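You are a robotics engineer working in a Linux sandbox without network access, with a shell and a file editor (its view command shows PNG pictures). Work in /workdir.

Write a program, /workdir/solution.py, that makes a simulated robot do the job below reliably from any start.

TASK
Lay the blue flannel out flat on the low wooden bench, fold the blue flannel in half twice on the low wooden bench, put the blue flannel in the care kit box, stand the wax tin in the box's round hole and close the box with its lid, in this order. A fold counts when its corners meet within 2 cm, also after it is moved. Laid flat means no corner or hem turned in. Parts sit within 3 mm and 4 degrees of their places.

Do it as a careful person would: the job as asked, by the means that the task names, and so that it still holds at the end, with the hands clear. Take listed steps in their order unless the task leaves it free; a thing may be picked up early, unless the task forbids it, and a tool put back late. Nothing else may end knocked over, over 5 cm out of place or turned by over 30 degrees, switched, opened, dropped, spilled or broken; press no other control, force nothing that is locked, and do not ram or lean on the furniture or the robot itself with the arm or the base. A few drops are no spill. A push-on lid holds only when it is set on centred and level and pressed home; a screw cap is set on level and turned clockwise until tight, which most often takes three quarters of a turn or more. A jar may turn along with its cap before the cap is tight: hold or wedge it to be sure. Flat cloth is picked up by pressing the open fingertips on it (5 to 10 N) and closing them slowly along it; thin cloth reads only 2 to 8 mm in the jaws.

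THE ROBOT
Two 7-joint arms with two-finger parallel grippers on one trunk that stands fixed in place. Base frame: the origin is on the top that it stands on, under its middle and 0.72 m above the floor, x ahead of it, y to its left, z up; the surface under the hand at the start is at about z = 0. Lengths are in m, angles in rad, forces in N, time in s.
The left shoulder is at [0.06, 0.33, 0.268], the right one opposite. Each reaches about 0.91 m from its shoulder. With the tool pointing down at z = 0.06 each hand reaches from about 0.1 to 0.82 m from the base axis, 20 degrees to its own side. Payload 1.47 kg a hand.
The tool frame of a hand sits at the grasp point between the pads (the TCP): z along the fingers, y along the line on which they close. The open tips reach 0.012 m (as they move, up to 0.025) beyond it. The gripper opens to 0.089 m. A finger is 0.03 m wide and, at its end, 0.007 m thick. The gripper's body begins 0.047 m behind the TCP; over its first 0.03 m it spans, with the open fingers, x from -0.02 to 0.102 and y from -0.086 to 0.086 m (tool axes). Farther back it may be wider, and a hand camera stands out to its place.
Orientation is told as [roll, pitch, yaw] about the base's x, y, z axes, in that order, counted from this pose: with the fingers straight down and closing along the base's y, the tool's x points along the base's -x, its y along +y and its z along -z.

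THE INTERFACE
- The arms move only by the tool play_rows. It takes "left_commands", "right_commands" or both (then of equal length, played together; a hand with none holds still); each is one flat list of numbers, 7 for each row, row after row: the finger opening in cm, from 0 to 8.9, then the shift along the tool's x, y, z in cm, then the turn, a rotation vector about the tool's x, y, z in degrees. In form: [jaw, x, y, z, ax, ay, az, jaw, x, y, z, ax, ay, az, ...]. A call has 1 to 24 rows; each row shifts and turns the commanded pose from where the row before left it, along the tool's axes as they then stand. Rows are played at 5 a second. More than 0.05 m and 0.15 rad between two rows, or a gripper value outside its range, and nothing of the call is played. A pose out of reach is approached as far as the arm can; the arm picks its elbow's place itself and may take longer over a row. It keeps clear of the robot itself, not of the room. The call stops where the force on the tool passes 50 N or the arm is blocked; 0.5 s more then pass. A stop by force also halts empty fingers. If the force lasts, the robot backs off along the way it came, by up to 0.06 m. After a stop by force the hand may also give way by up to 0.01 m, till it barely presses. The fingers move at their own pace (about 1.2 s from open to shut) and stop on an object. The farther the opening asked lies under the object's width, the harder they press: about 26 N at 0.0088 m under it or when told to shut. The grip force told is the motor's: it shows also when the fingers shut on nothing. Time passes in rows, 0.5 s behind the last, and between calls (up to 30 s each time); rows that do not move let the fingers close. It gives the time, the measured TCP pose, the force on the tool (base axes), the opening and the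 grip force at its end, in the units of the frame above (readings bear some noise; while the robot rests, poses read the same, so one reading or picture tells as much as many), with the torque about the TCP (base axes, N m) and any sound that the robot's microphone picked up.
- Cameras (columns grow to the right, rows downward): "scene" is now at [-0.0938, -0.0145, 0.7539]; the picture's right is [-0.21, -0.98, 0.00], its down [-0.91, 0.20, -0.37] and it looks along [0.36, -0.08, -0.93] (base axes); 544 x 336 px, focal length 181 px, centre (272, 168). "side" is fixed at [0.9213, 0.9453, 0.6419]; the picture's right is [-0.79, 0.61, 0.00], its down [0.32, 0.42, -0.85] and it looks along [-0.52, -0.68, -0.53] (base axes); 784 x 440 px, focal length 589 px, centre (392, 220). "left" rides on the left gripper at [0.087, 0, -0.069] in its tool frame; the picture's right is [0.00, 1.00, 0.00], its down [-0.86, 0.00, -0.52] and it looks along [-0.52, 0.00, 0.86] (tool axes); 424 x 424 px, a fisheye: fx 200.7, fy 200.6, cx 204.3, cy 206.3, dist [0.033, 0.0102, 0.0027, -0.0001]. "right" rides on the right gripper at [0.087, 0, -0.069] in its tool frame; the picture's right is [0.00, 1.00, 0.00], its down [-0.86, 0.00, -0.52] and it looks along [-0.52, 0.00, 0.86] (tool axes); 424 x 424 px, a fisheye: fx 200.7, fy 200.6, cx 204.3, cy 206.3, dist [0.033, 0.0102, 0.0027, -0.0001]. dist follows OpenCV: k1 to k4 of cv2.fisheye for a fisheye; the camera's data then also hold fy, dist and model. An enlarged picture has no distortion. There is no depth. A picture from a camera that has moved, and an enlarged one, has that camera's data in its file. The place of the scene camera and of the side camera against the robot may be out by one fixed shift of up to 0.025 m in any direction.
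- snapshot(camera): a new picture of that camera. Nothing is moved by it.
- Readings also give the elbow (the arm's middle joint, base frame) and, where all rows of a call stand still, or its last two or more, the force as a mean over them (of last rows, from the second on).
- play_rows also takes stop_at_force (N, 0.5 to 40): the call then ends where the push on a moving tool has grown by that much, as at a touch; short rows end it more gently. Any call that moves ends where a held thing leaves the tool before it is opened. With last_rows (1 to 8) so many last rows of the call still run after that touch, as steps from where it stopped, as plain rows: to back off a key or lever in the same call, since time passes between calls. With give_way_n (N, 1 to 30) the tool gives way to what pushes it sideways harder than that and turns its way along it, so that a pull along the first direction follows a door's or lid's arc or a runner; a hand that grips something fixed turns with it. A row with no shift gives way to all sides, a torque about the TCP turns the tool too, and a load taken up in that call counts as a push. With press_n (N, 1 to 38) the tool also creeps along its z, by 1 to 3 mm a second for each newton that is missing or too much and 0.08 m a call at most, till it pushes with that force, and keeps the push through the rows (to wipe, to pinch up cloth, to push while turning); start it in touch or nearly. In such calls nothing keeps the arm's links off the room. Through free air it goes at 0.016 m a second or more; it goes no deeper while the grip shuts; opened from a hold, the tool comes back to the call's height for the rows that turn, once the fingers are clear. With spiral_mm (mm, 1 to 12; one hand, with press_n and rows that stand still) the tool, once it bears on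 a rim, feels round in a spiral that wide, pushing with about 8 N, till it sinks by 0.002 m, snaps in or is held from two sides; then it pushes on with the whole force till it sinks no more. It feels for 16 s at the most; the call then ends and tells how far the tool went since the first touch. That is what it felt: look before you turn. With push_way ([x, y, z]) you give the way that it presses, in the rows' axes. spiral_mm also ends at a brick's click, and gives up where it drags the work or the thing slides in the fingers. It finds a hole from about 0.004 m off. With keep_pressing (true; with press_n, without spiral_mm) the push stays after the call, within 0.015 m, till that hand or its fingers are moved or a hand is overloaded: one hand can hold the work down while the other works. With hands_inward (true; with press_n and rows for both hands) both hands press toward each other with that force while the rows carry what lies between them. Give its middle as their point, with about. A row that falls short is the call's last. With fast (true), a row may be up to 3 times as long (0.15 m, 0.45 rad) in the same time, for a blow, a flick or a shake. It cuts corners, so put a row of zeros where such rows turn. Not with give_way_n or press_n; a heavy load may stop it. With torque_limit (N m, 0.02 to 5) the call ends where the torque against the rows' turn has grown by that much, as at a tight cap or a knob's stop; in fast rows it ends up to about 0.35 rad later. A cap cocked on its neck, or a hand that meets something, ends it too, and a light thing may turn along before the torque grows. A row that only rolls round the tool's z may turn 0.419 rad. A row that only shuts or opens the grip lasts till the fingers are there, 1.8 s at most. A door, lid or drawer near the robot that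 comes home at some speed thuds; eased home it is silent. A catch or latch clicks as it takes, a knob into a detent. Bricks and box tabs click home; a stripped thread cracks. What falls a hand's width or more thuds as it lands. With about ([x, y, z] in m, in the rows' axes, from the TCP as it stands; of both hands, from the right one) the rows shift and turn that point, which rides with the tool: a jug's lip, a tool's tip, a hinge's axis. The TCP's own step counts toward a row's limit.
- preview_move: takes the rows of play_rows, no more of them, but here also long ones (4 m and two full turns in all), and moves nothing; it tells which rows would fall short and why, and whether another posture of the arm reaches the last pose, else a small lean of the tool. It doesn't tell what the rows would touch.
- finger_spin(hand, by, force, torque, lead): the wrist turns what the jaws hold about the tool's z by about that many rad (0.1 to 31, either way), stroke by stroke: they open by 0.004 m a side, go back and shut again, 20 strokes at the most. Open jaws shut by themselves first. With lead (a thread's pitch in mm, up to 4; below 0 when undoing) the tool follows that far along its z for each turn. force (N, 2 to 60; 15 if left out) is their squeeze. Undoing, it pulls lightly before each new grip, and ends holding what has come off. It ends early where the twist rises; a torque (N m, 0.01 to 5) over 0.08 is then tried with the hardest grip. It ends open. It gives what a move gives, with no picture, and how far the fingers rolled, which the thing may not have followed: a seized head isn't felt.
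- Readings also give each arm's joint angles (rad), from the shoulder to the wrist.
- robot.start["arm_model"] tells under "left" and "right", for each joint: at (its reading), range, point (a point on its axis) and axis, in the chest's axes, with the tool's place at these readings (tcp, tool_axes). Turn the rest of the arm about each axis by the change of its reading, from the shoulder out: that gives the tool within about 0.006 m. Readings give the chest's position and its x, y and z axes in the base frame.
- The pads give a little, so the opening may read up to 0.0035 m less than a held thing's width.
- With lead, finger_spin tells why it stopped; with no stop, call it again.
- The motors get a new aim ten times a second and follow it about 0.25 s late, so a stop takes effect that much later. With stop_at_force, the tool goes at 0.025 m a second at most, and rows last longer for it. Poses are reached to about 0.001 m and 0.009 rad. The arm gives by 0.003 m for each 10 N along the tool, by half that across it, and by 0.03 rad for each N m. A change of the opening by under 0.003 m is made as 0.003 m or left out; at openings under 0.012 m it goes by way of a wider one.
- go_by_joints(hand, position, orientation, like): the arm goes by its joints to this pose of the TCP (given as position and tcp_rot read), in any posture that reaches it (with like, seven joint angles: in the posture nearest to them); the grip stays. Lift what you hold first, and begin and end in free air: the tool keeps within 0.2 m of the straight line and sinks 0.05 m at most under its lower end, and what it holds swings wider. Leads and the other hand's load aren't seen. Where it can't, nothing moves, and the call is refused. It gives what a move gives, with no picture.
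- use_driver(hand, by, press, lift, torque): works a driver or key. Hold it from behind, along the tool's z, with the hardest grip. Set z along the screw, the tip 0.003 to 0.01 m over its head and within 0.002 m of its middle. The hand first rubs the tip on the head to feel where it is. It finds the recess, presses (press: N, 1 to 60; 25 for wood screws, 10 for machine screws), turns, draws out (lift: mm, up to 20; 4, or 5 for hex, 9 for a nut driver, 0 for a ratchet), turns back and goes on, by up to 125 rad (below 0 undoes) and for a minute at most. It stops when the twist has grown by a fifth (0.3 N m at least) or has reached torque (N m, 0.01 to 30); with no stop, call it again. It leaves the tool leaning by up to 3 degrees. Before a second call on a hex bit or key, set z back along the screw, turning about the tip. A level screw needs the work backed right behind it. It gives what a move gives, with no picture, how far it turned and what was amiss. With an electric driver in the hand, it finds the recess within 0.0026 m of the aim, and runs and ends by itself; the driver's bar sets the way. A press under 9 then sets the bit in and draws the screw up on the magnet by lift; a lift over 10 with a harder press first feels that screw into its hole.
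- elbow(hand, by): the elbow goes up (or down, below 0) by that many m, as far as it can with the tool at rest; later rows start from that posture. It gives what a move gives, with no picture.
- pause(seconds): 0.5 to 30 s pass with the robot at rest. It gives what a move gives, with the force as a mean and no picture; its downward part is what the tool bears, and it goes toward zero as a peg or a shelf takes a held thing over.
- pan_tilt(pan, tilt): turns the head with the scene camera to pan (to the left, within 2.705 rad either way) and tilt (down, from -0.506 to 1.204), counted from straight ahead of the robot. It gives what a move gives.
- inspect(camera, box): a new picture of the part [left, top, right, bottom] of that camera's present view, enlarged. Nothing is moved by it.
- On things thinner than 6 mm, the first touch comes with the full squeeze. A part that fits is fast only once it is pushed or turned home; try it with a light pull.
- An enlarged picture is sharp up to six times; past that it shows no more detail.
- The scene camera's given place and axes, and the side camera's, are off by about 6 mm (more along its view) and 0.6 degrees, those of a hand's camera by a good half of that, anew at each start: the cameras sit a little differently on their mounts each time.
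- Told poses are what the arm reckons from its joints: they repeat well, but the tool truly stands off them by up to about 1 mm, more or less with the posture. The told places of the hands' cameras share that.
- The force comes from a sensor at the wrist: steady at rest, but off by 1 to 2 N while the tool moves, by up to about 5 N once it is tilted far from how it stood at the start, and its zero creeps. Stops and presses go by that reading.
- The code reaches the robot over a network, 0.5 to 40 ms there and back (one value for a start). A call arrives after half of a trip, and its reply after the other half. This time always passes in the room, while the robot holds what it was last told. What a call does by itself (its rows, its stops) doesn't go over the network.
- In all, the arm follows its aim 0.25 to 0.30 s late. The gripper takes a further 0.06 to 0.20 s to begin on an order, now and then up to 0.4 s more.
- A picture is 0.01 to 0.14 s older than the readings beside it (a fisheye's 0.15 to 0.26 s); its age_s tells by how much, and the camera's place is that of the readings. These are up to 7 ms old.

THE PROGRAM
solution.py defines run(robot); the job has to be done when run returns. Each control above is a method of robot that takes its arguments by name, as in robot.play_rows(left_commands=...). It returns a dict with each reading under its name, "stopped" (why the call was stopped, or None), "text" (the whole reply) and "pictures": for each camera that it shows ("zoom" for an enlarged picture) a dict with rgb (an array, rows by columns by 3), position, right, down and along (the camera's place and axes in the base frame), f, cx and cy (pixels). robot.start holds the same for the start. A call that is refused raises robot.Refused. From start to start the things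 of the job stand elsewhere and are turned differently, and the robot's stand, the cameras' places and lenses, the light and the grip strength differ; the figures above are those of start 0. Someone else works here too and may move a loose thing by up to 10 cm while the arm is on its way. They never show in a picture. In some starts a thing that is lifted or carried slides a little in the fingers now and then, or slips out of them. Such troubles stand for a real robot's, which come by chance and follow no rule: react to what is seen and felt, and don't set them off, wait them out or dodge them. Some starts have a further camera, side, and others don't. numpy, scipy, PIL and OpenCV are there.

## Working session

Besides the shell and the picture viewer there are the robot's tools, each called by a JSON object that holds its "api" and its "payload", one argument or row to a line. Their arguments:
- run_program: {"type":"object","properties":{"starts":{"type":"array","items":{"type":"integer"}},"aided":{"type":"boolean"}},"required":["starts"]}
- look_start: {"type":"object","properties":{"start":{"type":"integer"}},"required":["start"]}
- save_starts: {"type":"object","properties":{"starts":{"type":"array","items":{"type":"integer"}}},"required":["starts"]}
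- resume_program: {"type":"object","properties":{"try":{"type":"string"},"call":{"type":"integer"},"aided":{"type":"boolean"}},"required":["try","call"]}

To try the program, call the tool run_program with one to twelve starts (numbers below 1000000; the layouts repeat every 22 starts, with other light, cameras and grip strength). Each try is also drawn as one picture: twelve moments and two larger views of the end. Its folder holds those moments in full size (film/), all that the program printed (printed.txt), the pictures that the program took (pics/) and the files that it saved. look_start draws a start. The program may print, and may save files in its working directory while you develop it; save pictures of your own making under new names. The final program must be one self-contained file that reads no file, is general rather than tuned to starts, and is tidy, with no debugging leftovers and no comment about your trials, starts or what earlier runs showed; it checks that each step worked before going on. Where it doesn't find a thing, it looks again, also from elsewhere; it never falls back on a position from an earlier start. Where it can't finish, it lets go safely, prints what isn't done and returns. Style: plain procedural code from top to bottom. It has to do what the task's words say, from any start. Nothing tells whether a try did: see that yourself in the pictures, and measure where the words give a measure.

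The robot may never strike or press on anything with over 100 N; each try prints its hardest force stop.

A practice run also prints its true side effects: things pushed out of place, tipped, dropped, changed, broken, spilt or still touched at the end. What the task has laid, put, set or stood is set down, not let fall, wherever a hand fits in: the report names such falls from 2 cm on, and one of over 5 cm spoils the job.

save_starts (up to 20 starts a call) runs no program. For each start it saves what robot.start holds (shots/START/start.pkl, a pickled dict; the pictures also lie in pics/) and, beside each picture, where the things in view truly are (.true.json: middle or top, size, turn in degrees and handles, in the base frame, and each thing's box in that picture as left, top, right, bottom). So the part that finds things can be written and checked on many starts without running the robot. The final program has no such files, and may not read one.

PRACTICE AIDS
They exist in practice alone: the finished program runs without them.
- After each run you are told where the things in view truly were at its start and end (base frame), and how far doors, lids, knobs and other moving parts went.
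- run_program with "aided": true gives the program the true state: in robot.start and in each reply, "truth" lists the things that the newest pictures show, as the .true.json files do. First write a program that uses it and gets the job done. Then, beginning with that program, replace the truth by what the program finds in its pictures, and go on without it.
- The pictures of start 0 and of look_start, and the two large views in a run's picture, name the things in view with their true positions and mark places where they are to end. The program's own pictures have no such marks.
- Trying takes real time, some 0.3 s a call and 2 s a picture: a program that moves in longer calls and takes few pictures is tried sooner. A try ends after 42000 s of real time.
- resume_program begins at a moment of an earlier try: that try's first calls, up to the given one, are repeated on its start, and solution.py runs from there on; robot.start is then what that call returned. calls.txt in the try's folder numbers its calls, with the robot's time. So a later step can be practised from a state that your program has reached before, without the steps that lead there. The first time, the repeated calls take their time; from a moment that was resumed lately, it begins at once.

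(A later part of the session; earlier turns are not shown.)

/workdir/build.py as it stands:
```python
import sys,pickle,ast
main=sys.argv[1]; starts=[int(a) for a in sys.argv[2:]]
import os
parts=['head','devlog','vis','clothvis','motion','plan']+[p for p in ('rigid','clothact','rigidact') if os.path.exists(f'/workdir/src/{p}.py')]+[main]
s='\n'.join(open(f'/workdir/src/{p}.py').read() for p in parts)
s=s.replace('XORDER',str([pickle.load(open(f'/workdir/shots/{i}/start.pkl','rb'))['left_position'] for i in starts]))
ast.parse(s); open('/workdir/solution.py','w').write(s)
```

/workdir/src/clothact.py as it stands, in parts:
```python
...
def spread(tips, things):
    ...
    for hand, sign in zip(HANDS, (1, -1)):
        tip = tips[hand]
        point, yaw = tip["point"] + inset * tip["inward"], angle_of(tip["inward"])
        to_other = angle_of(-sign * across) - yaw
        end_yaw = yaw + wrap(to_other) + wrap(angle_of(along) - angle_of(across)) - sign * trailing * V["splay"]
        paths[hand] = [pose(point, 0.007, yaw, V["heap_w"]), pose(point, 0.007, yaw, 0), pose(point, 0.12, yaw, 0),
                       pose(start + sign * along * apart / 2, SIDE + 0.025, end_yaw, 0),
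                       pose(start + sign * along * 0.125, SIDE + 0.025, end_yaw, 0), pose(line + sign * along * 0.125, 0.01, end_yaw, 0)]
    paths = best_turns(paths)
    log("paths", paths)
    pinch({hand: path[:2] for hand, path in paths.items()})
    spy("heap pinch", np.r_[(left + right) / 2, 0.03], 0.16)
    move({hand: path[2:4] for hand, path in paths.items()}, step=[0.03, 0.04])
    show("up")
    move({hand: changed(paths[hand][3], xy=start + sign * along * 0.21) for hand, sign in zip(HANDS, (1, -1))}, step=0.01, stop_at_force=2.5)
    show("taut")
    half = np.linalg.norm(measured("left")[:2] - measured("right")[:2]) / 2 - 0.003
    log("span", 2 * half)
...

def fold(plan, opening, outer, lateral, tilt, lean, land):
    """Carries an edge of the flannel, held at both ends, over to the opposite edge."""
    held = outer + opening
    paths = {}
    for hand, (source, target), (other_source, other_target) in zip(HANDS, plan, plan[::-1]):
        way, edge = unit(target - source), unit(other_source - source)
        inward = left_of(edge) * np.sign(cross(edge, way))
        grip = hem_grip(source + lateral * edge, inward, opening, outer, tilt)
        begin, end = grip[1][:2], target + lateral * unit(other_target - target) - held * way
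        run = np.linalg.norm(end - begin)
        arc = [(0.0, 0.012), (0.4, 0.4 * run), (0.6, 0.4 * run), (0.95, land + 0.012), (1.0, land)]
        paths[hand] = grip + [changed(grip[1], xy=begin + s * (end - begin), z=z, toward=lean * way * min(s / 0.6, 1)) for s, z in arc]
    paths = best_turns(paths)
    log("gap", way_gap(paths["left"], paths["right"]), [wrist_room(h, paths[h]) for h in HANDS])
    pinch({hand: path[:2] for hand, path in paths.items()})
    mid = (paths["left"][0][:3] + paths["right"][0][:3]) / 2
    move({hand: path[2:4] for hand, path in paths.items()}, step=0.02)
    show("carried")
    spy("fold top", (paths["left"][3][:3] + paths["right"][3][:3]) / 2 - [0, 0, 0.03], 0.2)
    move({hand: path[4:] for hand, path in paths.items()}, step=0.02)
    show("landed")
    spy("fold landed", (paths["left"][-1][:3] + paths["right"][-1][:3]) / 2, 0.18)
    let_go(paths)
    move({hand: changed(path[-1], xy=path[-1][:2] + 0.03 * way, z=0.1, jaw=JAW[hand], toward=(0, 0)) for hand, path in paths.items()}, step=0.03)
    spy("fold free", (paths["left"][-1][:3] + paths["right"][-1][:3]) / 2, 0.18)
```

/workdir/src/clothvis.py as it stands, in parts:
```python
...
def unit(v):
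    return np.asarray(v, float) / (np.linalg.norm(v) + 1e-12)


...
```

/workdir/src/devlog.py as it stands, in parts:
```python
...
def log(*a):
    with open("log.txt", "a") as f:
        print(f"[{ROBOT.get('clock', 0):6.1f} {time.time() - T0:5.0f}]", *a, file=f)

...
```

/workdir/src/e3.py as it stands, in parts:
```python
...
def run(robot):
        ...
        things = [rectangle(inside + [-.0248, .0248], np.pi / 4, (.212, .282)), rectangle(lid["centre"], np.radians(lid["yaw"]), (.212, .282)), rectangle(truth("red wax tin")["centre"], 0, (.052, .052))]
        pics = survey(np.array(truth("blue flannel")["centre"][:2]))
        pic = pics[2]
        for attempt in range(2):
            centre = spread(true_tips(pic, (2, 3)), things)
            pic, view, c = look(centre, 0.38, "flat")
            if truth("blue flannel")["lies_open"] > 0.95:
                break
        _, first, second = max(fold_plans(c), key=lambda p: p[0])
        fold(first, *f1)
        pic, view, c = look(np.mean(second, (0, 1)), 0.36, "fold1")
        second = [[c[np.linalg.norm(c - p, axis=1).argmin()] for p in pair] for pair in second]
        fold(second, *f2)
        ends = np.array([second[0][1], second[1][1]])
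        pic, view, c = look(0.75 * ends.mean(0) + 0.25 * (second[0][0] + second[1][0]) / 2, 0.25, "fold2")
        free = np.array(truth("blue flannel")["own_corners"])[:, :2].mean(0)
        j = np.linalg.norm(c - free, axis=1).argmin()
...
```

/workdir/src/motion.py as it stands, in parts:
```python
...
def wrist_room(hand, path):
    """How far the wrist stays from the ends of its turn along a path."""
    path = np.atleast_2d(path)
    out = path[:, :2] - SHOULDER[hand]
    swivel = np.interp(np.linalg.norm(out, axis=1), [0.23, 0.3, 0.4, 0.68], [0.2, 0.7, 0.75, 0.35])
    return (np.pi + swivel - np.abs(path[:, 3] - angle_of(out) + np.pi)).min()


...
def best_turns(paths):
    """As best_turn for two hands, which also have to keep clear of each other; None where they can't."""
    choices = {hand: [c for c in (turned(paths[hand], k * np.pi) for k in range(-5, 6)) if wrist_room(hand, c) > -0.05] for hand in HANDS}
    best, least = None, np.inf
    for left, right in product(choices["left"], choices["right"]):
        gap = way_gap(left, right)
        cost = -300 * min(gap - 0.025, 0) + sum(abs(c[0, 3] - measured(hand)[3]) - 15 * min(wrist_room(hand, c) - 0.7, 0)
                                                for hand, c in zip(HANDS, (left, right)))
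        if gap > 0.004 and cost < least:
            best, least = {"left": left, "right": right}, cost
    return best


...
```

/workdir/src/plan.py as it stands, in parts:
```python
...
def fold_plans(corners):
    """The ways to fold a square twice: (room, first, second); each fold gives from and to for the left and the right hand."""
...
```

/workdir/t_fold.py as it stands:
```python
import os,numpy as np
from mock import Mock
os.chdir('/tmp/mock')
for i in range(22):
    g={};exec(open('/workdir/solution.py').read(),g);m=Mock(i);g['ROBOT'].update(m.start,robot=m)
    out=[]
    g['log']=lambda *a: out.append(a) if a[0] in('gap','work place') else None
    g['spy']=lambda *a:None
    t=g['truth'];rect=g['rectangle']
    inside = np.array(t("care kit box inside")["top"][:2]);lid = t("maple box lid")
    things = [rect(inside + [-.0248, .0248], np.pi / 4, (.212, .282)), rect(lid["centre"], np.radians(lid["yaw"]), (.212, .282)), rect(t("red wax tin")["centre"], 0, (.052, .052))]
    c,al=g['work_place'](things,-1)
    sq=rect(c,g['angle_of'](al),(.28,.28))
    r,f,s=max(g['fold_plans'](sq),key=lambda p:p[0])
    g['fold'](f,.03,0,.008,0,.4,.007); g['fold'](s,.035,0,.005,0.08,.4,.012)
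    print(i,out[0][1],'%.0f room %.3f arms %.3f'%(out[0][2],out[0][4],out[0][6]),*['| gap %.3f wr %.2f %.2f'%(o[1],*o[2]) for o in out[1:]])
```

```bash
cd /workdir && python3 - <<'E'
s=open('src/clothact.py').read()
s=s.replace('''def fold(plan, opening, outer, lateral, tilt, lean, land):
    """Carries an edge of the flannel, held at both ends, over to the opposite edge."""
    held''','''def fold_paths(plan, opening, outer, lateral, tilt, lean, land):
    held''')
s=s.replace('''    paths = best_turns(paths)
    log("gap",''','''    return best_turns(paths)


def fold(plan, *style):
    """Carries an edge of the flannel, held at both ends, over to the opposite edge."""
    paths = fold_paths(plan, *style)
    way = unit(plan[0][1] - plan[0][0])
    log("gap",''')
open('src/clothact.py','w').write(s)
s=open('src/e3.py').read()
s=s.replace("_, first, second = max(fold_plans(c), key=lambda p: p[0])","_, first, second = next(p for p in sorted(fold_plans(c), key=lambda p: -p[0]) if fold_paths(p[1], *f1) and fold_paths(p[2], *f2))")
open('src/e3.py','w').write(s)
s=open('src/motion.py').read()
s=s.replace("if wrist_room(hand, c) > -0.05]","if wrist_room(hand, c) > -0.1]")
open('src/motion.py','w').write(s)
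s=open('t_fold.py').read()
s=s.replace("r,f,s=max(g['fold_plans'](sq),key=lambda p:p[0])","r,f,s=next(p for p in sorted(g['fold_plans'](sq),key=lambda p:-p[0]) if g['fold_paths'](p[1],.03,0,.008,0,.4,.007) and g['fold_paths'](p[2],.035,0,.005,0.08,.4,.012));print('%.3f'%r,end=' ')")
open('t_fold.py','w').write(s)
E
python3 build.py e3 0 1 2 3 4 5 7 8 10 11 12 13; timeout 500 python3 t_fold.py; python3 mock.py 0 2 11
```

```text
0.032 0 [0.33 0.12] 38 room 0.053 arms 0.032 | gap 0.116 wr 2.65 0.96 | gap 0.012 wr 0.61 1.94
0.017 1 [0.38 0.17] 38 room 0.031 arms 0.017 | gap 0.095 wr 2.74 0.91 | gap 0.012 wr 0.82 1.84
0.030 2 [0.4 0.1] 53 room 0.045 arms 0.030 | gap 0.087 wr 2.38 3.53 | gap 0.012 wr 0.30 1.96
0.008 3 [0.41 0.15] 38 room 0.018 arms 0.008 | gap 0.097 wr 2.67 0.82 | gap 0.012 wr 0.86 1.88
0.032 4 [0.34 0.16] 45 room 0.050 arms 0.032 | gap 0.117 wr 2.67 0.82 | gap 0.012 wr 0.58 1.94
0.032 5 [0.32 0.15] 45 room 0.030 arms 0.032 | gap 0.124 wr 2.65 0.86 | gap 0.012 wr 0.51 1.96
0.011 6 [0.35 0.14] 60 room 0.033 arms 0.022 | gap 0.087 wr 2.37 3.54 | gap 0.012 wr 0.36 2.16
0.032 7 [0.38 0.09] 53 room 0.066 arms 0.032 | gap 0.087 wr 2.37 3.57 | gap 0.012 wr 0.21 1.98
0.030 8 [0.4 0.1] 53 room 0.044 arms 0.030 | gap 0.087 wr 2.38 3.53 | gap 0.012 wr 0.30 1.96
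0.017 9 [0.34 0.18] 45 room 0.032 arms 0.017 | gap 0.111 wr 2.72 0.83 | gap 0.012 wr 0.61 1.90
0.022 10 [0.31 0.16] 45 room 0.037 arms 0.022 | gap 0.122 wr 2.69 0.90 | gap 0.012 wr 0.49 1.94
-0.004 11 [0.35 0.16] 60 room 0.020 arms 0.009 | gap 0.087 wr 2.45 3.55 | gap 0.012 wr 0.38 2.13
0.020 12 [0.39 0.12] 53 room 0.036 arms 0.020 | gap 0.026 wr 1.75 3.55 | gap 0.012 wr 0.13 1.92
0.032 13 [0.37 0.11] 38 room 0.075 arms 0.032 | gap 0.112 wr 2.61 0.87 | gap 0.012 wr 0.71 1.97
0.020 14 [0.41 0.13] 38 room 0.032 arms 0.020 | gap 0.102 wr 2.63 0.81 | gap 0.012 wr 0.83 1.92
0.006 15 [0.31 0.2 ] 53 room 0.018 arms 0.006 | gap 0.123 wr 2.69 0.72 | gap 0.012 wr 0.39 1.94
0.032 16 [0.37 0.12] 53 room 0.049 arms 0.032 | gap 0.087 wr 2.45 3.52 | gap 0.012 wr 0.01 1.91
0.013 17 [0.42 0.13] 38 room 0.024 arms 0.013 | gap 0.101 wr 2.62 0.78 | gap 0.012 wr 0.85 1.92
0.032 18 [0.35 0.13] 38 room 0.076 arms 0.032 | gap 0.110 wr 2.66 0.95 | gap 0.012 wr 0.68 1.92
0.032 19 [0.37 0.11] 38 room 0.076 arms 0.032 | gap 0.112 wr 2.61 0.87 | gap 0.012 wr 0.71 1.97
0.032 20 [0.33 0.15] 45 room 0.027 arms 0.032 | gap 0.122 wr 2.65 0.85 | gap 0.012 wr 0.53 1.96
0.032 21 [0.35 0.14] 38 room 0.073 arms 0.032 | gap 0.107 wr 2.69 0.97 | gap 0.012 wr 0.69 1.90
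0 {'inset': 0.012, 'heap_w': 0.03, 'splay': 0.78} (0.025, 0.004, 0.008, 0.0, 0.0, 0.007) (0.035, -0.005, 0.005, 0.08, 0.0, 0.012) diag
flat [ 60. 109. 125. 145. 192. 195.] 0.28 0.056
flat [ 60. 109. 125. 145. 192. 195.] 0.28 0.056
Traceback (most recent call last):
  File "<string>", line 758, in run
StopIteration

real 3
0 clock 48.00000000000001
2 {'inset': 0.012, 'heap_w': 0.04, 'splay': 0.78} (0.04, 0.004, 0.008, 0.0, 0.0, 0.007) (0.035, -0.005, 0.005, 0.0, 0.0, 0.012) diag
flat [ 89. 100. 122. 161. 179. 180.] 0.28 0.064
flat [ 89. 100. 122. 161. 179. 180.] 0.28 0.064
Traceback (most recent call last):
  File "<string>", line 758, in run
StopIteration

real 3
2 clock 47.80000000000001
9 {'inset': 0.018, 'heap_w': 0.03, 'splay': 0.3} (0.025, 0.004, 0.008, 0.0, 0.4, 0.007) (0.035, 0.006, 0.005, 0.0, 0.4, 0.012) side
flat [ 78. 107. 125. 159. 196. 201.] 0.3 0.055
flat [ 78. 107. 125. 159. 196. 201.] 0.3 0.055
Traceback (most recent call last):
  File "<string>", line 758, in run
StopIteration

real 3
11 clock 46.00000000000001
```

{"api": "run_program", "payload": {
  "starts": [0,1,2,3,4,5,7,8,10,11,12,13],
  "aided": true
}}

```text
start 0: the program ran to its end; ended at 50 s after 30 calls; force stops 0; side effects: none; picture: runs/006_start0/film.png
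truly, at the start (base frame, m): blue flannel middle [0.418, 0.038, 0.019], its own corners [[0.378, -0.034, 0.003], [0.475, 0.015, 0.002], [0.465, 0.14, 0.003], [0.331, 0.003, 0.003]], 28% lying open; low wooden bench top [0.297, 0.099, 0.0], turned 45.0 degrees; care kit box inside top [0.711, 0.159, 0.005], turned 45.0 degrees; red wax tin middle [0.146, -0.088, 0.016], turned 47.0 degrees; maple box lid middle [0.263, -0.256, 0.018], turned 51.0 degrees; care kit box middle [0.686, 0.184, 0.022], turned 45.0 degrees
truly, at the end (base frame, m): blue flannel middle [0.479, 0.153, 0.01], its own corners [[0.486, -0.027, 0.003], [0.576, 0.125, 0.004], [0.412, 0.358, 0.016], [0.58, 0.135, 0.001]], 39% lying open; low wooden bench top [0.297, 0.099, 0.0], turned 45.0 degrees; care kit box inside top [0.711, 0.159, 0.005], turned 45.0 degrees; red wax tin middle [0.146, -0.088, 0.016], turned 47.0 degrees; maple box lid middle [0.263, -0.256, 0.018], turned 51.0 degrees; care kit box middle [0.686, 0.184, 0.022], turned 45.0 degrees
0 {'inset': 0.012, 'heap_w': 0.03, 'splay': 0.78} (0.025, 0.004, 0.008, 0.0, 0.0, 0.007) (0.035, -0.005, 0.005, 0.08, 0.0, 0.012) diag
flat [ 11. 177. 187. 280. 285. 392.] 0.39 0.045
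  File "solution.py", line 379, in play
    reply = call("play_rows", **{hand + "_commands": r.ravel().tolist() for hand, r in part.items()}, **options)
  File "solution.py", line 322, in call
    reply = getattr(ROBOT["robot"], name)(**arguments)
           ~~~~~~~~~~~~^^
Refused: row 1 steps farther than a row can; nothing moved

real 324

start 1: the program ran to its end; ended at 75 s after 38 calls; force stops 0; side effects: none; picture: runs/006_start1/film.png
truly, at the start (base frame, m): blue flannel middle [0.445, 0.057, 0.017], its own corners [[0.433, -0.042, 0.017], [0.512, 0.041, 0.001], [0.443, 0.183, 0.001], [0.349, 0.013, 0.002]], 29% lying open; low wooden bench top [0.297, 0.17, 0.0], turned 45.0 degrees; care kit box inside top [0.711, 0.23, 0.005], turned 45.0 degrees; red wax tin middle [0.124, -0.018, 0.016], turned 48.0 degrees; maple box lid middle [0.24, -0.173, 0.018], turned -57.0 degrees
truly, at the end (base frame, m): blue flannel middle [0.536, 0.241, 0.03], its own corners [[0.468, 0.134, 0.002], [0.622, 0.202, 0.008], [0.462, 0.415, 0.017], [0.571, 0.168, 0.043]], 31% lying open; low wooden bench top [0.297, 0.17, 0.0], turned 45.0 degrees; care kit box inside top [0.711, 0.23, 0.005], turned 45.0 degrees; red wax tin middle [0.124, -0.018, 0.016], turned 48.0 degrees; maple box lid middle [0.24, -0.173, 0.018], turned -57.0 degrees; care kit box middle [0.686, 0.254, 0.022], turned 45.0 degrees
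1 {'inset': 0.018, 'heap_w': 0.03, 'splay': 0.78} (0.03, -0.005, 0.008, 0.0, 0.0, 0.007) (0.035, 0.006, 0.005, 0.0, 0.0, 0.012) diag
flat [184. 234. 277. 291. 318. 365.] 0.8 0.028
flat [ 71. 116. 168. 267. 271. 281.] 0.31 0.062
Traceback (most recent call last):
  File "solution.py", line 758, in run
    _, first, second = next(p for p in sorted(fold_plans(c), key=lambda p: -p[0]) if fold_paths(p[1], *f1) and fold_paths(p[2], *f2))
                       ~~~~^^^^^^^^^^^^^^^^^^^^^^^^^^^^^^^^^^^^^^^^^^^^^^^^^^^^^^^^^^^^^^^^^^^^^^^^^^^^^^^^^^^^^^^^^^^^^^^^^^^^^^^^^^
StopIteration

real 575

start 2: the program ran to its end; ended at 43 s after 30 calls; force stops 0; side effects: none; picture: runs/006_start2/film.png
truly, at the start (base frame, m): blue flannel middle [0.432, 0.044, 0.019], its own corners [[0.438, -0.043, 0.002], [0.503, 0.033, 0.002], [0.438, 0.136, 0.011], [0.352, -0.022, 0.003]], 28% lying open; low wooden bench top [0.297, 0.17, 0.0], turned 45.0 degrees; care kit box inside top [0.711, 0.23, 0.005], turned 45.0 degrees; red wax tin middle [0.129, -0.005, 0.016], turned 31.0 degrees; maple box lid middle [0.242, -0.192, 0.018], turned -38.0 degrees; care kit box middle [0.686, 0.254, 0.022], turned 45.0 degrees
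truly, at the end (base frame, m): blue flannel middle [0.518, 0.158, 0.01], its own corners [[0.61, 0.067, 0.001], [0.576, 0.128, 0.004], [0.371, 0.301, 0.009], [0.529, 0.162, 0.001]], 33% lying open; low wooden bench top [0.297, 0.17, 0.0], turned 45.0 degrees; care kit box inside top [0.711, 0.23, 0.005], turned 45.0 degrees; red wax tin middle [0.129, -0.005, 0.016], turned 31.0 degrees; maple box lid middle [0.242, -0.192, 0.018], turned -38.0 degrees; care kit box middle [0.686, 0.254, 0.022], turned 45.0 degrees
2 {'inset': 0.012, 'heap_w': 0.04, 'splay': 0.78} (0.04, 0.004, 0.008, 0.0, 0.0, 0.007) (0.035, -0.005, 0.005, 0.0, 0.0, 0.012) diag
flat [ 58.  70. 125. 211. 268. 335.] 0.33 0.034
  File "solution.py", line 379, in play
    reply = call("play_rows", **{hand + "_commands": r.ravel().tolist() for hand, r in part.items()}, **options)
  File "solution.py", line 322, in call
    reply = getattr(ROBOT["robot"], name)(**arguments)
           ~~~~~~~~~~~~^^
Refused: row 1 steps farther than a row can; nothing moved

real 263

start 3: the program ran to its end; ended at 57 s after 31 calls; force stops 0; side effects: none; picture: runs/006_start3/film.png
truly, at the start (base frame, m): blue flannel middle [0.4, 0.069, 0.018], its own corners [[0.364, 0.0, 0.001], [0.463, 0.044, 0.002], [0.459, 0.157, 0.008], [0.289, 0.061, 0.003]], 29% lying open; low wooden bench top [0.297, 0.17, 0.0], turned 45.0 degrees; care kit box inside top [0.711, 0.23, 0.005], turned 45.0 degrees; red wax tin middle [0.145, -0.007, 0.016], turned 48.0 degrees; maple box lid middle [0.27, -0.169, 0.018], turned 124.0 degrees
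truly, at the end (base frame, m): blue flannel middle [0.564, 0.214, 0.027], its own corners [[0.613, 0.166, 0.002], [0.625, 0.189, 0.051], [0.491, 0.385, 0.001], [0.585, 0.224, 0.045]], 34% lying open; low wooden bench top [0.297, 0.17, 0.0], turned 45.0 degrees; care kit box inside top [0.711, 0.23, 0.005], turned 45.0 degrees; red wax tin middle [0.145, -0.007, 0.016], turned 48.0 degrees; maple box lid middle [0.27, -0.169, 0.018], turned 124.0 degrees; care kit box middle [0.686, 0.254, 0.022], turned 45.0 degrees; maple neck middle [0.516, 0.192, -0.222], turned 45.0 degrees; tuner jig middle [0.407, 0.293, -0.222], turned 45.0 degrees; order board middle [0.325, 0.141, -0.14], turned 45.0 degrees; neck parts board middle [0.364, 0.187, -0.247], turned 45.0 degrees; cream switch washer middle [0.569, 0.286, -0.357], turned 45.0 degrees; black knurled switch nut middle [0.603, 0.32, -0.363], turned 45.0 degrees; cream switch tip middle [0.637, 0.354, -0.357], turned 45.0 degrees
3 {'inset': 0.018, 'heap_w': 0.04, 'splay': 0.78} (0.025, 0.004, 0.008, 0.0, 0.4, 0.007) (0.045, -0.005, 0.005, 0.08, 0.0, 0.012) diag
flat [ 53.  55.  77. 192. 243. 251.] 0.34 0.061
  File "solution.py", line 379, in play
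    reply = call("play_rows", **{hand + "_commands": r.ravel().tolist() for hand, r in part.items()}, **options)
  File "solution.py", line 322, in call
    reply = getattr(ROBOT["robot"], name)(**arguments)
           ~~~~~~~~~~~~^^
Refused: row 1 steps farther than a row can; nothing moved

real 461

start 4: the program ran to its end; ended at 77 s after 41 calls; force stops 1, the hardest at 50 N; side effects: none; picture: runs/006_start4/film.png
truly, at the start (base frame, m): blue flannel middle [0.422, 0.048, 0.018], its own corners [[0.391, -0.03, 0.001], [0.489, 0.018, 0.002], [0.463, 0.152, 0.001], [0.304, 0.021, 0.003]], 30% lying open; low wooden bench top [0.297, 0.17, 0.0], turned 45.0 degrees; care kit box inside top [0.711, 0.23, 0.005], turned 45.0 degrees; red wax tin middle [0.112, -0.02, 0.016], turned 52.0 degrees; maple box lid middle [0.215, -0.185, 0.018], turned 138.0 degrees
truly, at the end (base frame, m): blue flannel middle [0.546, 0.194, 0.02], its own corners [[0.49, 0.056, 0.003], [0.635, 0.154, 0.027], [0.511, 0.364, 0.024], [0.59, 0.211, 0.026]], 35% lying open; low wooden bench top [0.297, 0.17, 0.0], turned 45.0 degrees; care kit box inside top [0.735, 0.207, 0.005], turned 47.0 degrees; red wax tin middle [0.112, -0.02, 0.016], turned 52.0 degrees; maple box lid middle [0.215, -0.185, 0.018], turned 138.0 degrees
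4 {'inset': 0.012, 'heap_w': 0.03, 'splay': 0.78} (0.03, -0.005, 0.008, 0.0, 0.4, 0.007) (0.035, -0.005, 0.005, 0.08, 0.0, 0.012) across
flat [ 83. 165. 197. 207. 277. 356.] 0.36 0.053
flat [ 73. 172. 177. 186. 244. 309.] 0.35 0.055
Traceback (most recent call last):
  File "solution.py", line 758, in run
    _, first, second = next(p for p in sorted(fold_plans(c), key=lambda p: -p[0]) if fold_paths(p[1], *f1) and fold_paths(p[2], *f2))
                       ~~~~^^^^^^^^^^^^^^^^^^^^^^^^^^^^^^^^^^^^^^^^^^^^^^^^^^^^^^^^^^^^^^^^^^^^^^^^^^^^^^^^^^^^^^^^^^^^^^^^^^^^^^^^^^
StopIteration

real 406

start 5: the program ran to its end; ended at 137 s after 82 calls; force stops 0; side effects: none; picture: runs/006_start5/film.png
truly, at the start (base frame, m): blue flannel middle [0.444, -0.025, 0.018], its own corners [[0.41, -0.104, 0.007], [0.509, -0.055, 0.002], [0.454, 0.104, 0.001], [0.348, -0.061, 0.003]], 28% lying open; low wooden bench top [0.262, 0.134, 0.0], turned 45.0 degrees; care kit box inside top [0.675, 0.194, 0.005], turned 45.0 degrees; red wax tin middle [0.093, -0.043, 0.016], turned 56.0 degrees; maple box lid middle [0.226, -0.195, 0.018], turned -42.0 degrees; care kit box middle [0.651, 0.219, 0.022], turned 45.0 degrees
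truly, at the end (base frame, m): blue flannel middle [0.727, 0.187, 0.023], its own corners [[0.631, 0.115, 0.019], [0.687, 0.161, 0.009], [0.61, 0.194, 0.006], [0.772, 0.156, 0.006]], 24% lying open; low wooden bench top [0.262, 0.134, 0.0], turned 45.0 degrees; care kit box inside top [0.675, 0.194, 0.005], turned 45.0 degrees; red wax tin middle [0.093, -0.043, 0.016], turned 56.0 degrees; maple box lid middle [0.226, -0.195, 0.018], turned -42.0 degrees; care kit box middle [0.651, 0.219, 0.022], turned 45.0 degrees
5 {'inset': 0.018, 'heap_w': 0.03, 'splay': 0.78} (0.04, 0.004, 0.008, 0.0, 0.4, 0.007) (0.035, 0.006, 0.005, 0.0, 0.0, 0.012) across
flat [177. 240. 270. 289. 341. 342.] 0.8 0.021
flat [192. 214. 245. 292. 316. 341.] 0.77 0.022
fold1 [ 56. 203. 213. 214. 258. 299.] 0.54 0.027
fold2 [ 50. 113. 116. 176. 255. 278.] 0.36 0.042
boxed [ 73.  83.  84.  85. 147. 166.] 0.24 0.067
real 967

start 7: the program ran to its end; ended at 75 s after 52 calls; force stops 0; side effects: none; picture: runs/006_start7/film.png
truly, at the start (base frame, m): blue flannel middle [0.428, 0.034, 0.019], its own corners [[0.406, -0.042, 0.001], [0.485, 0.033, 0.002], [0.453, 0.134, 0.003], [0.337, -0.018, 0.003]], 28% lying open; low wooden bench top [0.297, 0.17, 0.0], turned 45.0 degrees; care kit box inside top [0.711, 0.23, 0.005], turned 45.0 degrees; red wax tin middle [0.124, -0.022, 0.016], turned 55.0 degrees; maple box lid middle [0.24, -0.205, 0.018], turned 54.0 degrees; care kit box middle [0.686, 0.254, 0.022], turned 45.0 degrees
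truly, at the end (base frame, m): blue flannel middle [0.374, 0.094, 0.002], its own corners [[0.402, -0.114, 0.004], [0.568, 0.13, 0.002], [0.356, 0.294, 0.001], [0.173, 0.068, 0.001]], 95% lying open; low wooden bench top [0.297, 0.17, 0.0], turned 45.0 degrees; care kit box inside top [0.711, 0.23, 0.005], turned 45.0 degrees; red wax tin middle [0.124, -0.022, 0.016], turned 55.0 degrees; maple box lid middle [0.24, -0.205, 0.018], turned 54.0 degrees
6 {'inset': 0.012, 'heap_w': 0.04, 'splay': 0.3} (0.025, 0.004, 0.008, 0.0, 0.0, 0.007) (0.035, -0.005, 0.005, 0.0, 0.4, 0.012) across
flat [270. 280. 290. 293. 393. 408.] 0.92 0.02
flat [267. 286. 287. 294. 393. 409.] 0.93 0.021
fold1 [268. 291. 293. 295. 400. 411.] 0.95 0.019
Traceback (most recent call last):
  File "solution.py", line 762, in run
    fold(second, *f2)
    ~~~~^^^^^^^^^^^^^
  File "solution.py", line 688, in fold
    log("gap", way_gap(paths["left"], paths["right"]), [wrist_room(h, paths[h]) for h in HANDS])
                       ~~~~~^^^^^^^^
TypeError: 'NoneType' object is not subscriptable

real 487

start 8: the program ran to its end; ended at 81 s after 42 calls; force stops 1, the hardest at 50 N; side effects: none; picture: runs/006_start8/film.png
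truly, at the start (base frame, m): blue flannel middle [0.428, 0.118, 0.017], its own corners [[0.395, 0.039, 0.005], [0.496, 0.082, 0.002], [0.485, 0.217, 0.001], [0.314, 0.088, 0.004]], 33% lying open; low wooden bench top [0.297, 0.17, 0.0], turned 45.0 degrees; care kit box inside top [0.711, 0.23, 0.005], turned 45.0 degrees; red wax tin middle [0.125, -0.038, 0.016], turned 53.0 degrees; maple box lid middle [0.244, -0.195, 0.018], turned -40.0 degrees; care kit box middle [0.686, 0.254, 0.022], turned 45.0 degrees
truly, at the end (base frame, m): blue flannel middle [0.583, 0.166, 0.023], its own corners [[0.607, 0.108, 0.001], [0.685, 0.183, 0.007], [0.489, 0.319, 0.003], [0.606, 0.208, 0.007]], 31% lying open; low wooden bench top [0.297, 0.17, 0.0], turned 45.0 degrees; care kit box inside top [0.705, 0.223, 0.005], turned 44.0 degrees; red wax tin middle [0.125, -0.038, 0.016], turned 53.0 degrees; maple box lid middle [0.244, -0.195, 0.018], turned -40.0 degrees
7 {'inset': 0.018, 'heap_w': 0.04, 'splay': 0.3} (0.03, -0.005, 0.008, 0.0, 0.0, 0.007) (0.045, -0.005, 0.005, 0.08, 0.4, 0.012) across
flat [ 32. 109. 135. 227. 235. 294.] 0.37 0.06
flat [ 83. 100. 108. 161. 239. 242.] 0.31 0.059
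Traceback (most recent call last):
  File "solution.py", line 758, in run
    _, first, second = next(p for p in sorted(fold_plans(c), key=lambda p: -p[0]) if fold_paths(p[1], *f1) and fold_paths(p[2], *f2))
                       ~~~~^^^^^^^^^^^^^^^^^^^^^^^^^^^^^^^^^^^^^^^^^^^^^^^^^^^^^^^^^^^^^^^^^^^^^^^^^^^^^^^^^^^^^^^^^^^^^^^^^^^^^^^^^^
StopIteration

real 456

start 10: the program ran to its end; ended at 47 s after 30 calls; force stops 0; side effects: none; picture: runs/006_start10/film.png
truly, at the start (base frame, m): blue flannel middle [0.425, 0.058, 0.017], its own corners [[0.41, -0.025, 0.001], [0.492, 0.045, 0.002], [0.458, 0.158, 0.017], [0.316, -0.005, 0.004]], 32% lying open; low wooden bench top [0.297, 0.099, 0.0], turned 45.0 degrees; care kit box inside top [0.711, 0.159, 0.005], turned 45.0 degrees; red wax tin middle [0.132, -0.084, 0.016], turned 35.0 degrees; maple box lid middle [0.3, -0.265, 0.018], turned 140.0 degrees; care kit box middle [0.686, 0.184, 0.022], turned 45.0 degrees
truly, at the end (base frame, m): blue flannel middle [0.462, 0.233, 0.014], its own corners [[0.493, 0.099, 0.007], [0.489, 0.265, 0.016], [0.344, 0.407, 0.002], [0.496, 0.236, 0.003]], 38% lying open; low wooden bench top [0.297, 0.099, 0.0], turned 45.0 degrees; care kit box inside top [0.711, 0.159, 0.005], turned 45.0 degrees; red wax tin middle [0.132, -0.084, 0.016], turned 35.0 degrees; maple box lid middle [0.3, -0.265, 0.018], turned 140.0 degrees; care kit box middle [0.686, 0.184, 0.022], turned 45.0 degrees; maple neck middle [0.516, 0.121, -0.222], turned 45.0 degrees; neck parts board middle [0.364, 0.117, -0.247], turned 45.0 degrees
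8 {'inset': 0.012, 'heap_w': 0.03, 'splay': 0.3} (0.04, 0.004, 0.008, 0.0, 0.0, 0.007) (0.035, -0.005, 0.005, 0.08, 0.4, 0.012) side
flat [ 33. 137. 166. 203. 229. 342.] 0.38 0.053
  File "solution.py", line 379, in play
    reply = call("play_rows", **{hand + "_commands": r.ravel().tolist() for hand, r in part.items()}, **options)
  File "solution.py", line 322, in call
    reply = getattr(ROBOT["robot"], name)(**arguments)
           ~~~~~~~~~~~~^^
Refused: row 1 steps farther than a row can; nothing moved

real 282

start 11: the program ran to its end; ended at 49 s after 30 calls; force stops 0; side effects: none; picture: runs/006_start11/film.png
truly, at the start (base frame, m): blue flannel middle [0.455, 0.08, 0.018], its own corners [[0.439, -0.001, 0.006], [0.512, 0.077, 0.001], [0.465, 0.193, 0.001], [0.364, 0.019, 0.004]], 30% lying open; low wooden bench top [0.297, 0.17, 0.0], turned 45.0 degrees; care kit box inside top [0.711, 0.23, 0.005], turned 45.0 degrees; red wax tin middle [0.124, -0.026, 0.016], turned 47.0 degrees; maple box lid middle [0.26, -0.179, 0.018], turned 114.0 degrees; care kit box middle [0.686, 0.254, 0.022], turned 45.0 degrees
truly, at the end (base frame, m): blue flannel middle [0.442, 0.226, 0.01], its own corners [[0.562, 0.129, 0.002], [0.432, 0.285, 0.001], [0.299, 0.366, 0.005], [0.451, 0.216, 0.001]], 33% lying open; low wooden bench top [0.297, 0.17, 0.0], turned 45.0 degrees; care kit box inside top [0.711, 0.23, 0.005], turned 45.0 degrees; red wax tin middle [0.124, -0.026, 0.016], turned 47.0 degrees; maple box lid middle [0.26, -0.179, 0.018], turned 114.0 degrees; care kit box middle [0.686, 0.254, 0.022], turned 45.0 degrees; maple neck middle [0.516, 0.192, -0.222], turned 45.0 degrees; neck parts board middle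 [0.364, 0.187, -0.247], turned 45.0 degrees
9 {'inset': 0.018, 'heap_w': 0.03, 'splay': 0.3} (0.025, 0.004, 0.008, 0.0, 0.4, 0.007) (0.035, 0.006, 0.005, 0.0, 0.4, 0.012) side
flat [ 72. 141. 156. 203. 214. 354.] 0.33 0.035
  File "solution.py", line 379, in play
    reply = call("play_rows", **{hand + "_commands": r.ravel().tolist() for hand, r in part.items()}, **options)
  File "solution.py", line 322, in call
    reply = getattr(ROBOT["robot"], name)(**arguments)
           ~~~~~~~~~~~~^^
Refused: row 1 steps farther than a row can; nothing moved

real 296

start 12: the program ran to its end; ended at 81 s after 53 calls; force stops 0; side effects: none; picture: runs/006_start12/film.png
truly, at the start (base frame, m): blue flannel middle [0.47, 0.024, 0.017], its own corners [[0.439, -0.069, 0.006], [0.533, -0.004, 0.002], [0.523, 0.118, 0.016], [0.35, -0.02, 0.002]], 34% lying open; low wooden bench top [0.332, 0.134, 0.0], turned 45.0 degrees; care kit box inside top [0.746, 0.194, 0.005], turned 45.0 degrees; red wax tin middle [0.159, -0.041, 0.016], turned 52.0 degrees; maple box lid middle [0.28, -0.231, 0.018], turned -58.0 degrees; care kit box middle [0.721, 0.219, 0.022], turned 45.0 degrees
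truly, at the end (base frame, m): blue flannel middle [0.348, -0.008, 0.014], its own corners [[0.46, 0.021, 0.001], [0.403, -0.085, 0.006], [0.379, -0.009, 0.001], [0.229, 0.044, 0.029]], 34% lying open; low wooden bench top [0.332, 0.134, 0.0], turned 45.0 degrees; care kit box inside top [0.746, 0.194, 0.005], turned 45.0 degrees; red wax tin middle [0.154, -0.033, 0.016], turned 46.0 degrees; maple box lid middle [0.282, -0.231, 0.018], turned -58.0 degrees
10 {'inset': 0.012, 'heap_w': 0.04, 'splay': 0.3} (0.03, -0.005, 0.008, 0.0, 0.4, 0.007) (0.035, -0.005, 0.005, 0.0, 0.4, 0.012) side
flat [161. 286. 289. 289. 341. 377.] 0.79 0.029
flat [ 79.  86. 117. 206. 266. 276.] 0.31 0.068
fold1 [ 80.  86. 120. 162. 218. 234.] 0.34 0.062
Traceback (most recent call last):
  File "solution.py", line 762, in run
    fold(second, *f2)
    ~~~~^^^^^^^^^^^^^
  File "solution.py", line 688, in fold
    log("gap", way_gap(paths["left"], paths["right"]), [wrist_room(h, paths[h]) for h in HANDS])
                       ~~~~~^^^^^^^^
TypeError: 'NoneType' object is not subscriptable

real 607

start 13: the program ran to its end; ended at 120 s after 83 calls; force stops 0; side effects: none; picture: runs/006_start13/film.png
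truly, at the start (base frame, m): blue flannel middle [0.359, 0.099, 0.017], its own corners [[0.329, 0.005, 0.008], [0.42, 0.082, 0.002], [0.388, 0.195, 0.003], [0.251, 0.062, 0.002]], 28% lying open; low wooden bench top [0.297, 0.17, 0.0], turned 45.0 degrees; care kit box inside top [0.711, 0.23, 0.005], turned 45.0 degrees; red wax tin middle [0.126, -0.011, 0.016], turned 74.0 degrees; maple box lid middle [0.22, -0.223, 0.018], turned 43.0 degrees
truly, at the end (base frame, m): blue flannel middle [0.689, 0.18, 0.026], its own corners [[0.577, 0.154, 0.001], [0.689, 0.099, 0.003], [0.668, 0.257, 0.013], [0.627, 0.234, 0.008]], 28% lying open; low wooden bench top [0.297, 0.17, 0.0], turned 45.0 degrees; care kit box inside top [0.711, 0.23, 0.005], turned 45.0 degrees; red wax tin middle [0.126, -0.011, 0.016], turned 74.0 degrees; maple box lid middle [0.22, -0.223, 0.018], turned 43.0 degrees; care kit box middle [0.686, 0.254, 0.022], turned 45.0 degrees
11 {'inset': 0.018, 'heap_w': 0.04, 'splay': 0.3} (0.04, 0.004, 0.008, 0.0, 0.4, 0.007) (0.045, -0.005, 0.005, 0.08, 0.4, 0.012) side
flat [153. 284. 292. 293. 339. 375.] 0.76 0.043
flat [255. 279. 293. 295. 395. 397.] 0.88 0.029
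fold1 [ 60.  67. 287. 289. 293. 308.] 0.5 0.015
fold2 [ 54.  66.  67. 128. 151. 179.] 0.31 0.027
boxed [ 47.  95. 125. 138. 149. 160.] 0.28 0.059
real 959
```

```bash
cd /workdir; ls runs/006_start0 runs/006_start0/pics | head -50; cut -c1-230 runs/006_start0/log.txt | grep -v "^ *\[ *[-0-9]*\.[0-9]* *[-0-9]*\.[0-9]* " | head -60
```

```text
runs/006_start0:
calls.txt
events.pkl
film
film.png
log.txt
pics
printed.txt
solution.py

runs/006_start0/pics:
000_left.json
000_left.png
000_right.json
000_right.png
000_scene.json
000_scene.png
000_side.json
000_side.png
002_left.json
002_left.png
004_left.json
004_left.png
007_left.json
007_left.png
009_left.json
009_left.png
016_zoom.json
016_zoom.png
020_zoom.json
020_zoom.png
022_zoom.json
022_zoom.png
026_zoom.json
026_zoom.png
028_left.json
028_left.png
[   0.0     0] 0 {'inset': 0.012, 'heap_w': 0.03, 'splay': 0.78} (0.025, 0.004, 0.008, 0.0, 0.0, 0.007) (0.035, -0.005, 0.005, 0.08, 0.0, 0.012) diag
[   7.3    25] calibration 128 92 0.3859049379687368 [ 1.8154  1.0081 -5.4805  2.8601  0.052  -6.0834]
[   7.3    25] tip 2 [0.465 0.14  0.003] {'point': array([0.4664, 0.1415]), 'inward': array([-0.8063, -0.5915]), 'angle': np.float64(80.43741252602162), 'blunt': np.float64(0.0020014502513469494), 'straight': [28, 60], 'creased': 
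[   7.3    25] tip 3 [0.331 0.003 0.003] {'point': array([0.3335, 0.0016]), 'inward': array([0.5583, 0.8296]), 'angle': np.float64(99.97871541546438), 'blunt': np.float64(0.002058463613616097), 'straight': [36, 48], 'creased': np.
[   7.3    25] work place [0.33 0.12] 37.5 room 0.05255384699698186 arms 0.03160000000000002
[   7.3    25] paths {'left': array([[ 0.4553,  0.1329,  0.007 , -2.5086,  0.    ,  0.    ,  0.03  ],
       [ 0.4553,  0.1329,  0.007 , -2.5086,  0.    ,  0.    ,  0.    ],
       [ 0.4553,  0.1329,  0.12  , -2.5086,  0.    ,  0.    ,  0.    ],
       [ 0.5107,  0.0255,  0.305 , -1.7071,  0.    ,  0.    ,  0.    ],
       [ 0.5418,  0.0493,  0.305 , -1.7071,  0.    ,  0.    ,  0.    ],
       [ 0.3512,  0.2976,  0.01  , -1.7071,  0.    ,  0.    ,  0.    ]]), 'right': array([[ 0.3377,  0.013 ,  0.007 ,  0.9785,  0.    ,  0.    ,  0.03  ],
       [ 0.3377,  0.013 ,  0.007 ,  0.9785,  0.    ,  0.    ,  0.    ],
       [ 0.3377,  0.013 ,  0.12  ,  0.9785,  0.    ,  0.    ,  0.    ],
       [ 0.3745, -0.079 ,  0.305 , -0.1255,  0.    ,  0.    ,  0.    ],
       [ 0.3435, -0.1029,  0.305 , -0.1255,  0.    ,  0.    ,  0.    ],
       [ 0.1529,  0.1455,  0.01  , -0.1255,  0.    ,  0.    ,  0.    ]])}
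[  13.6    49] before pinch left [ 0.4555  0.1325  0.0077 -2.51    0.     -0.      0.03  ] F [0.2, -0.1, 0.0] w 0.0294 0.0 q [-0.492, 0.456, 0.929, 2.318, -0.634, 0.639, 1.55]
[  13.6    49] before pinch right [ 0.3375  0.0128  0.0078  0.986  -0.0011 -0.0017  0.03  ] F [0.3, 0.0, 0.2] w 0.0301 0.0 q [2.869, -0.653, -1.984, 2.288, -0.906, 0.789, -2.599]
[  22.8   142] pinched left [ 0.4562  0.1325  0.0016 -2.508   0.0048 -0.0014  0.    ] F [-0.6, 0.3, 6.8] w 0.0026 25.5 q [-0.463, 0.469, 0.899, 2.311, -0.654, 0.632, 1.567]
[  22.8   142] pinched right [0.3383 0.0147 0.0011 0.977  0.0028 0.0041 0.    ] F [-0.1, 0.5, 6.8] w 0.0 20.7 q [2.885, -0.679, -2.005, 2.278, -0.929, 0.782, -2.583]
[  22.8   144] heap pinch true [[0.379, -0.034, 0.002], [0.475, 0.015, 0.002], [0.465, 0.138, 0.011], [0.328, 0.0, 0.001]] 0.052 0.28
[  26.0   179] up left [ 0.5099  0.0267  0.302  -1.71   -0.0016  0.0032  0.    ] F [0.1, -0.2, -0.4] w 0.0019 25.4 q [-0.237, 0.387, 1.056, 1.461, -0.332, 1.489, 2.244]
[  26.0   179] up right [ 0.3727 -0.0791  0.3029 -0.124  -0.0022 -0.0017  0.    ] F [-0.1, 0.1, 0.0] w 0.0 20.9 q [1.883, -0.531, -0.937, 2.009, -0.426, 1.478, -1.957]
[  31.5   230] taut left [ 0.6089  0.1014  0.3046 -1.705  -0.0014  0.0042  0.    ] F [-0.1, -0.3, -0.2] w 0.0019 25.5 q [-0.173, 0.604, 0.934, 1.129, -0.471, 1.62, 2.079]
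[  31.5   230] taut right [ 0.2759 -0.1545  0.3052 -0.131  -0.0042 -0.0015  0.    ] F [0.2, 0.2, -0.1] w 0.0 21.0 q [1.669, -0.915, -0.592, 2.307, -0.463, 1.651, -1.772]
[  31.5   230] span 0.41391669856221114
[  31.5   232] taut true [[0.47, -0.015, 0.004], [0.634, 0.096, 0.047], [0.61, 0.112, 0.314], [0.633, 0.129, 0.049]] 0.314 0.14
[  35.3   272] laid left [ 0.417   0.3481  0.0076 -1.707   0.0033 -0.0055  0.    ] F [0.3, -0.2, 0.2] w 0.0019 26.0 q [-1.077, 0.094, 0.995, 2.66, -0.197, 0.431, 1.529]
[  35.3   272] laid right [ 0.0867  0.0971  0.0094 -0.124   0.0045  0.0035  0.    ] F [0.1, 0.3, 0.1] w 0.0 21.1 q [2.166, 0.283, -0.634, 2.398, 0.335, 0.536, -1.756]
[  35.3   274] laid true [[0.486, -0.027, 0.003], [0.576, 0.125, 0.004], [0.418, 0.358, 0.017], [0.58, 0.135, 0.001]] 0.046 0.39
[  37.5   288] laid free true [[0.486, -0.027, 0.003], [0.576, 0.125, 0.004], [0.412, 0.358, 0.016], [0.58, 0.135, 0.001]] 0.045 0.39
[  39.9   296] flat corners [[0.4083551042804225, 0.3452818577781029], [0.4750697681755924, -0.022431886212367073], [0.60366943359375, -0.008029449462890624], [0.543246337890625, 0.3644435119628906]] sides [0.1362 0.3737 0.1294 0.
[  39.9   296] tip 2 [0.412 0.358 0.016] {'point': array([0.5788, 0.1421]), 'inward': array([-0.9703, -0.2419]), 'angle': np.float64(151.8721862885224), 'blunt': np.float64(0.002255922980675585), 'straight': [16, 24], 'creased': n
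[  39.9   296] tip 3 [0.58  0.135 0.001] {'point': array([0.5784, 0.1286]), 'inward': array([-0.9824,  0.1868]), 'angle': np.float64(170.6186063097321), 'blunt': np.float64(0.0047698805491384385), 'straight': [16, 16], 'creased': 
[  39.9   296] work place [0.41 0.03] 45.0 room 0.05490679225199033 arms 0.031600000000000045
[  39.9   296] paths {'left': array([[ 0.4158,  0.3466,  0.007 , -1.2492,  0.    ,  0.    ,  0.03  ],
       [ 0.4158,  0.3466,  0.007 , -1.2492,  0.    ,  0.    ,  0.    ],
       [ 0.4158,  0.3466,  0.12  , -1.2492,  0.    ,  0.    ,  0.    ],
       [ 0.3708,  0.2525,  0.305 , -3.1362,  0.    ,  0.    ,  0.    ],
       [ 0.3676,  0.2492,  0.305 , -3.1362,  0.    ,  0.    ,  0.    ],
       [ 0.5889,  0.0279,  0.01  , -3.1362,  0.    ,  0.    ,  0.    ]]), 'right': array([[ 0.5682,  0.1372,  0.007 , -0.1879,  0.    ,  0.    ,  0.03  ],
       [ 0.5682,  0.1372,  0.007 , -0.1879,  0.    ,  0.    ,  0.    ],
       [ 0.5682,  0.1372,  0.12  , -0.1879,  0.    ,  0.    ,  0.    ],
       [ 0.1875,  0.0692,  0.305 , -1.5762,  0.    ,  0.    ,  0.    ],
       [ 0.1908,  0.0724,  0.305 , -1.5762,  0.    ,  0.    ,  0.    ],
       [ 0.4121, -0.1489,  0.01  , -1.5762,  0.    ,  0.    ,  0.    ]])}
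[  45.8   313] before pinch left [ 0.4064  0.3206  0.0927 -1.297   0.     -0.      0.03  ] F [0.2, -0.3, 0.1] w 0.0304 0.1 q [-1.054, -0.489, 1.093, 2.608, 0.581, 0.862, 1.426]
[  45.8   313] before pinch right [ 0.5381  0.0788  0.1119 -0.197   0.0069 -0.0014  0.03  ] F [0.2, 0.3, 0.3] w 0.0288 0.1 q [3.06, -1.272, -1.613, 1.358, -1.269, 1.588, -1.672]
[  45.8   313] refused row 1 steps farther than a row can; nothing moved
```

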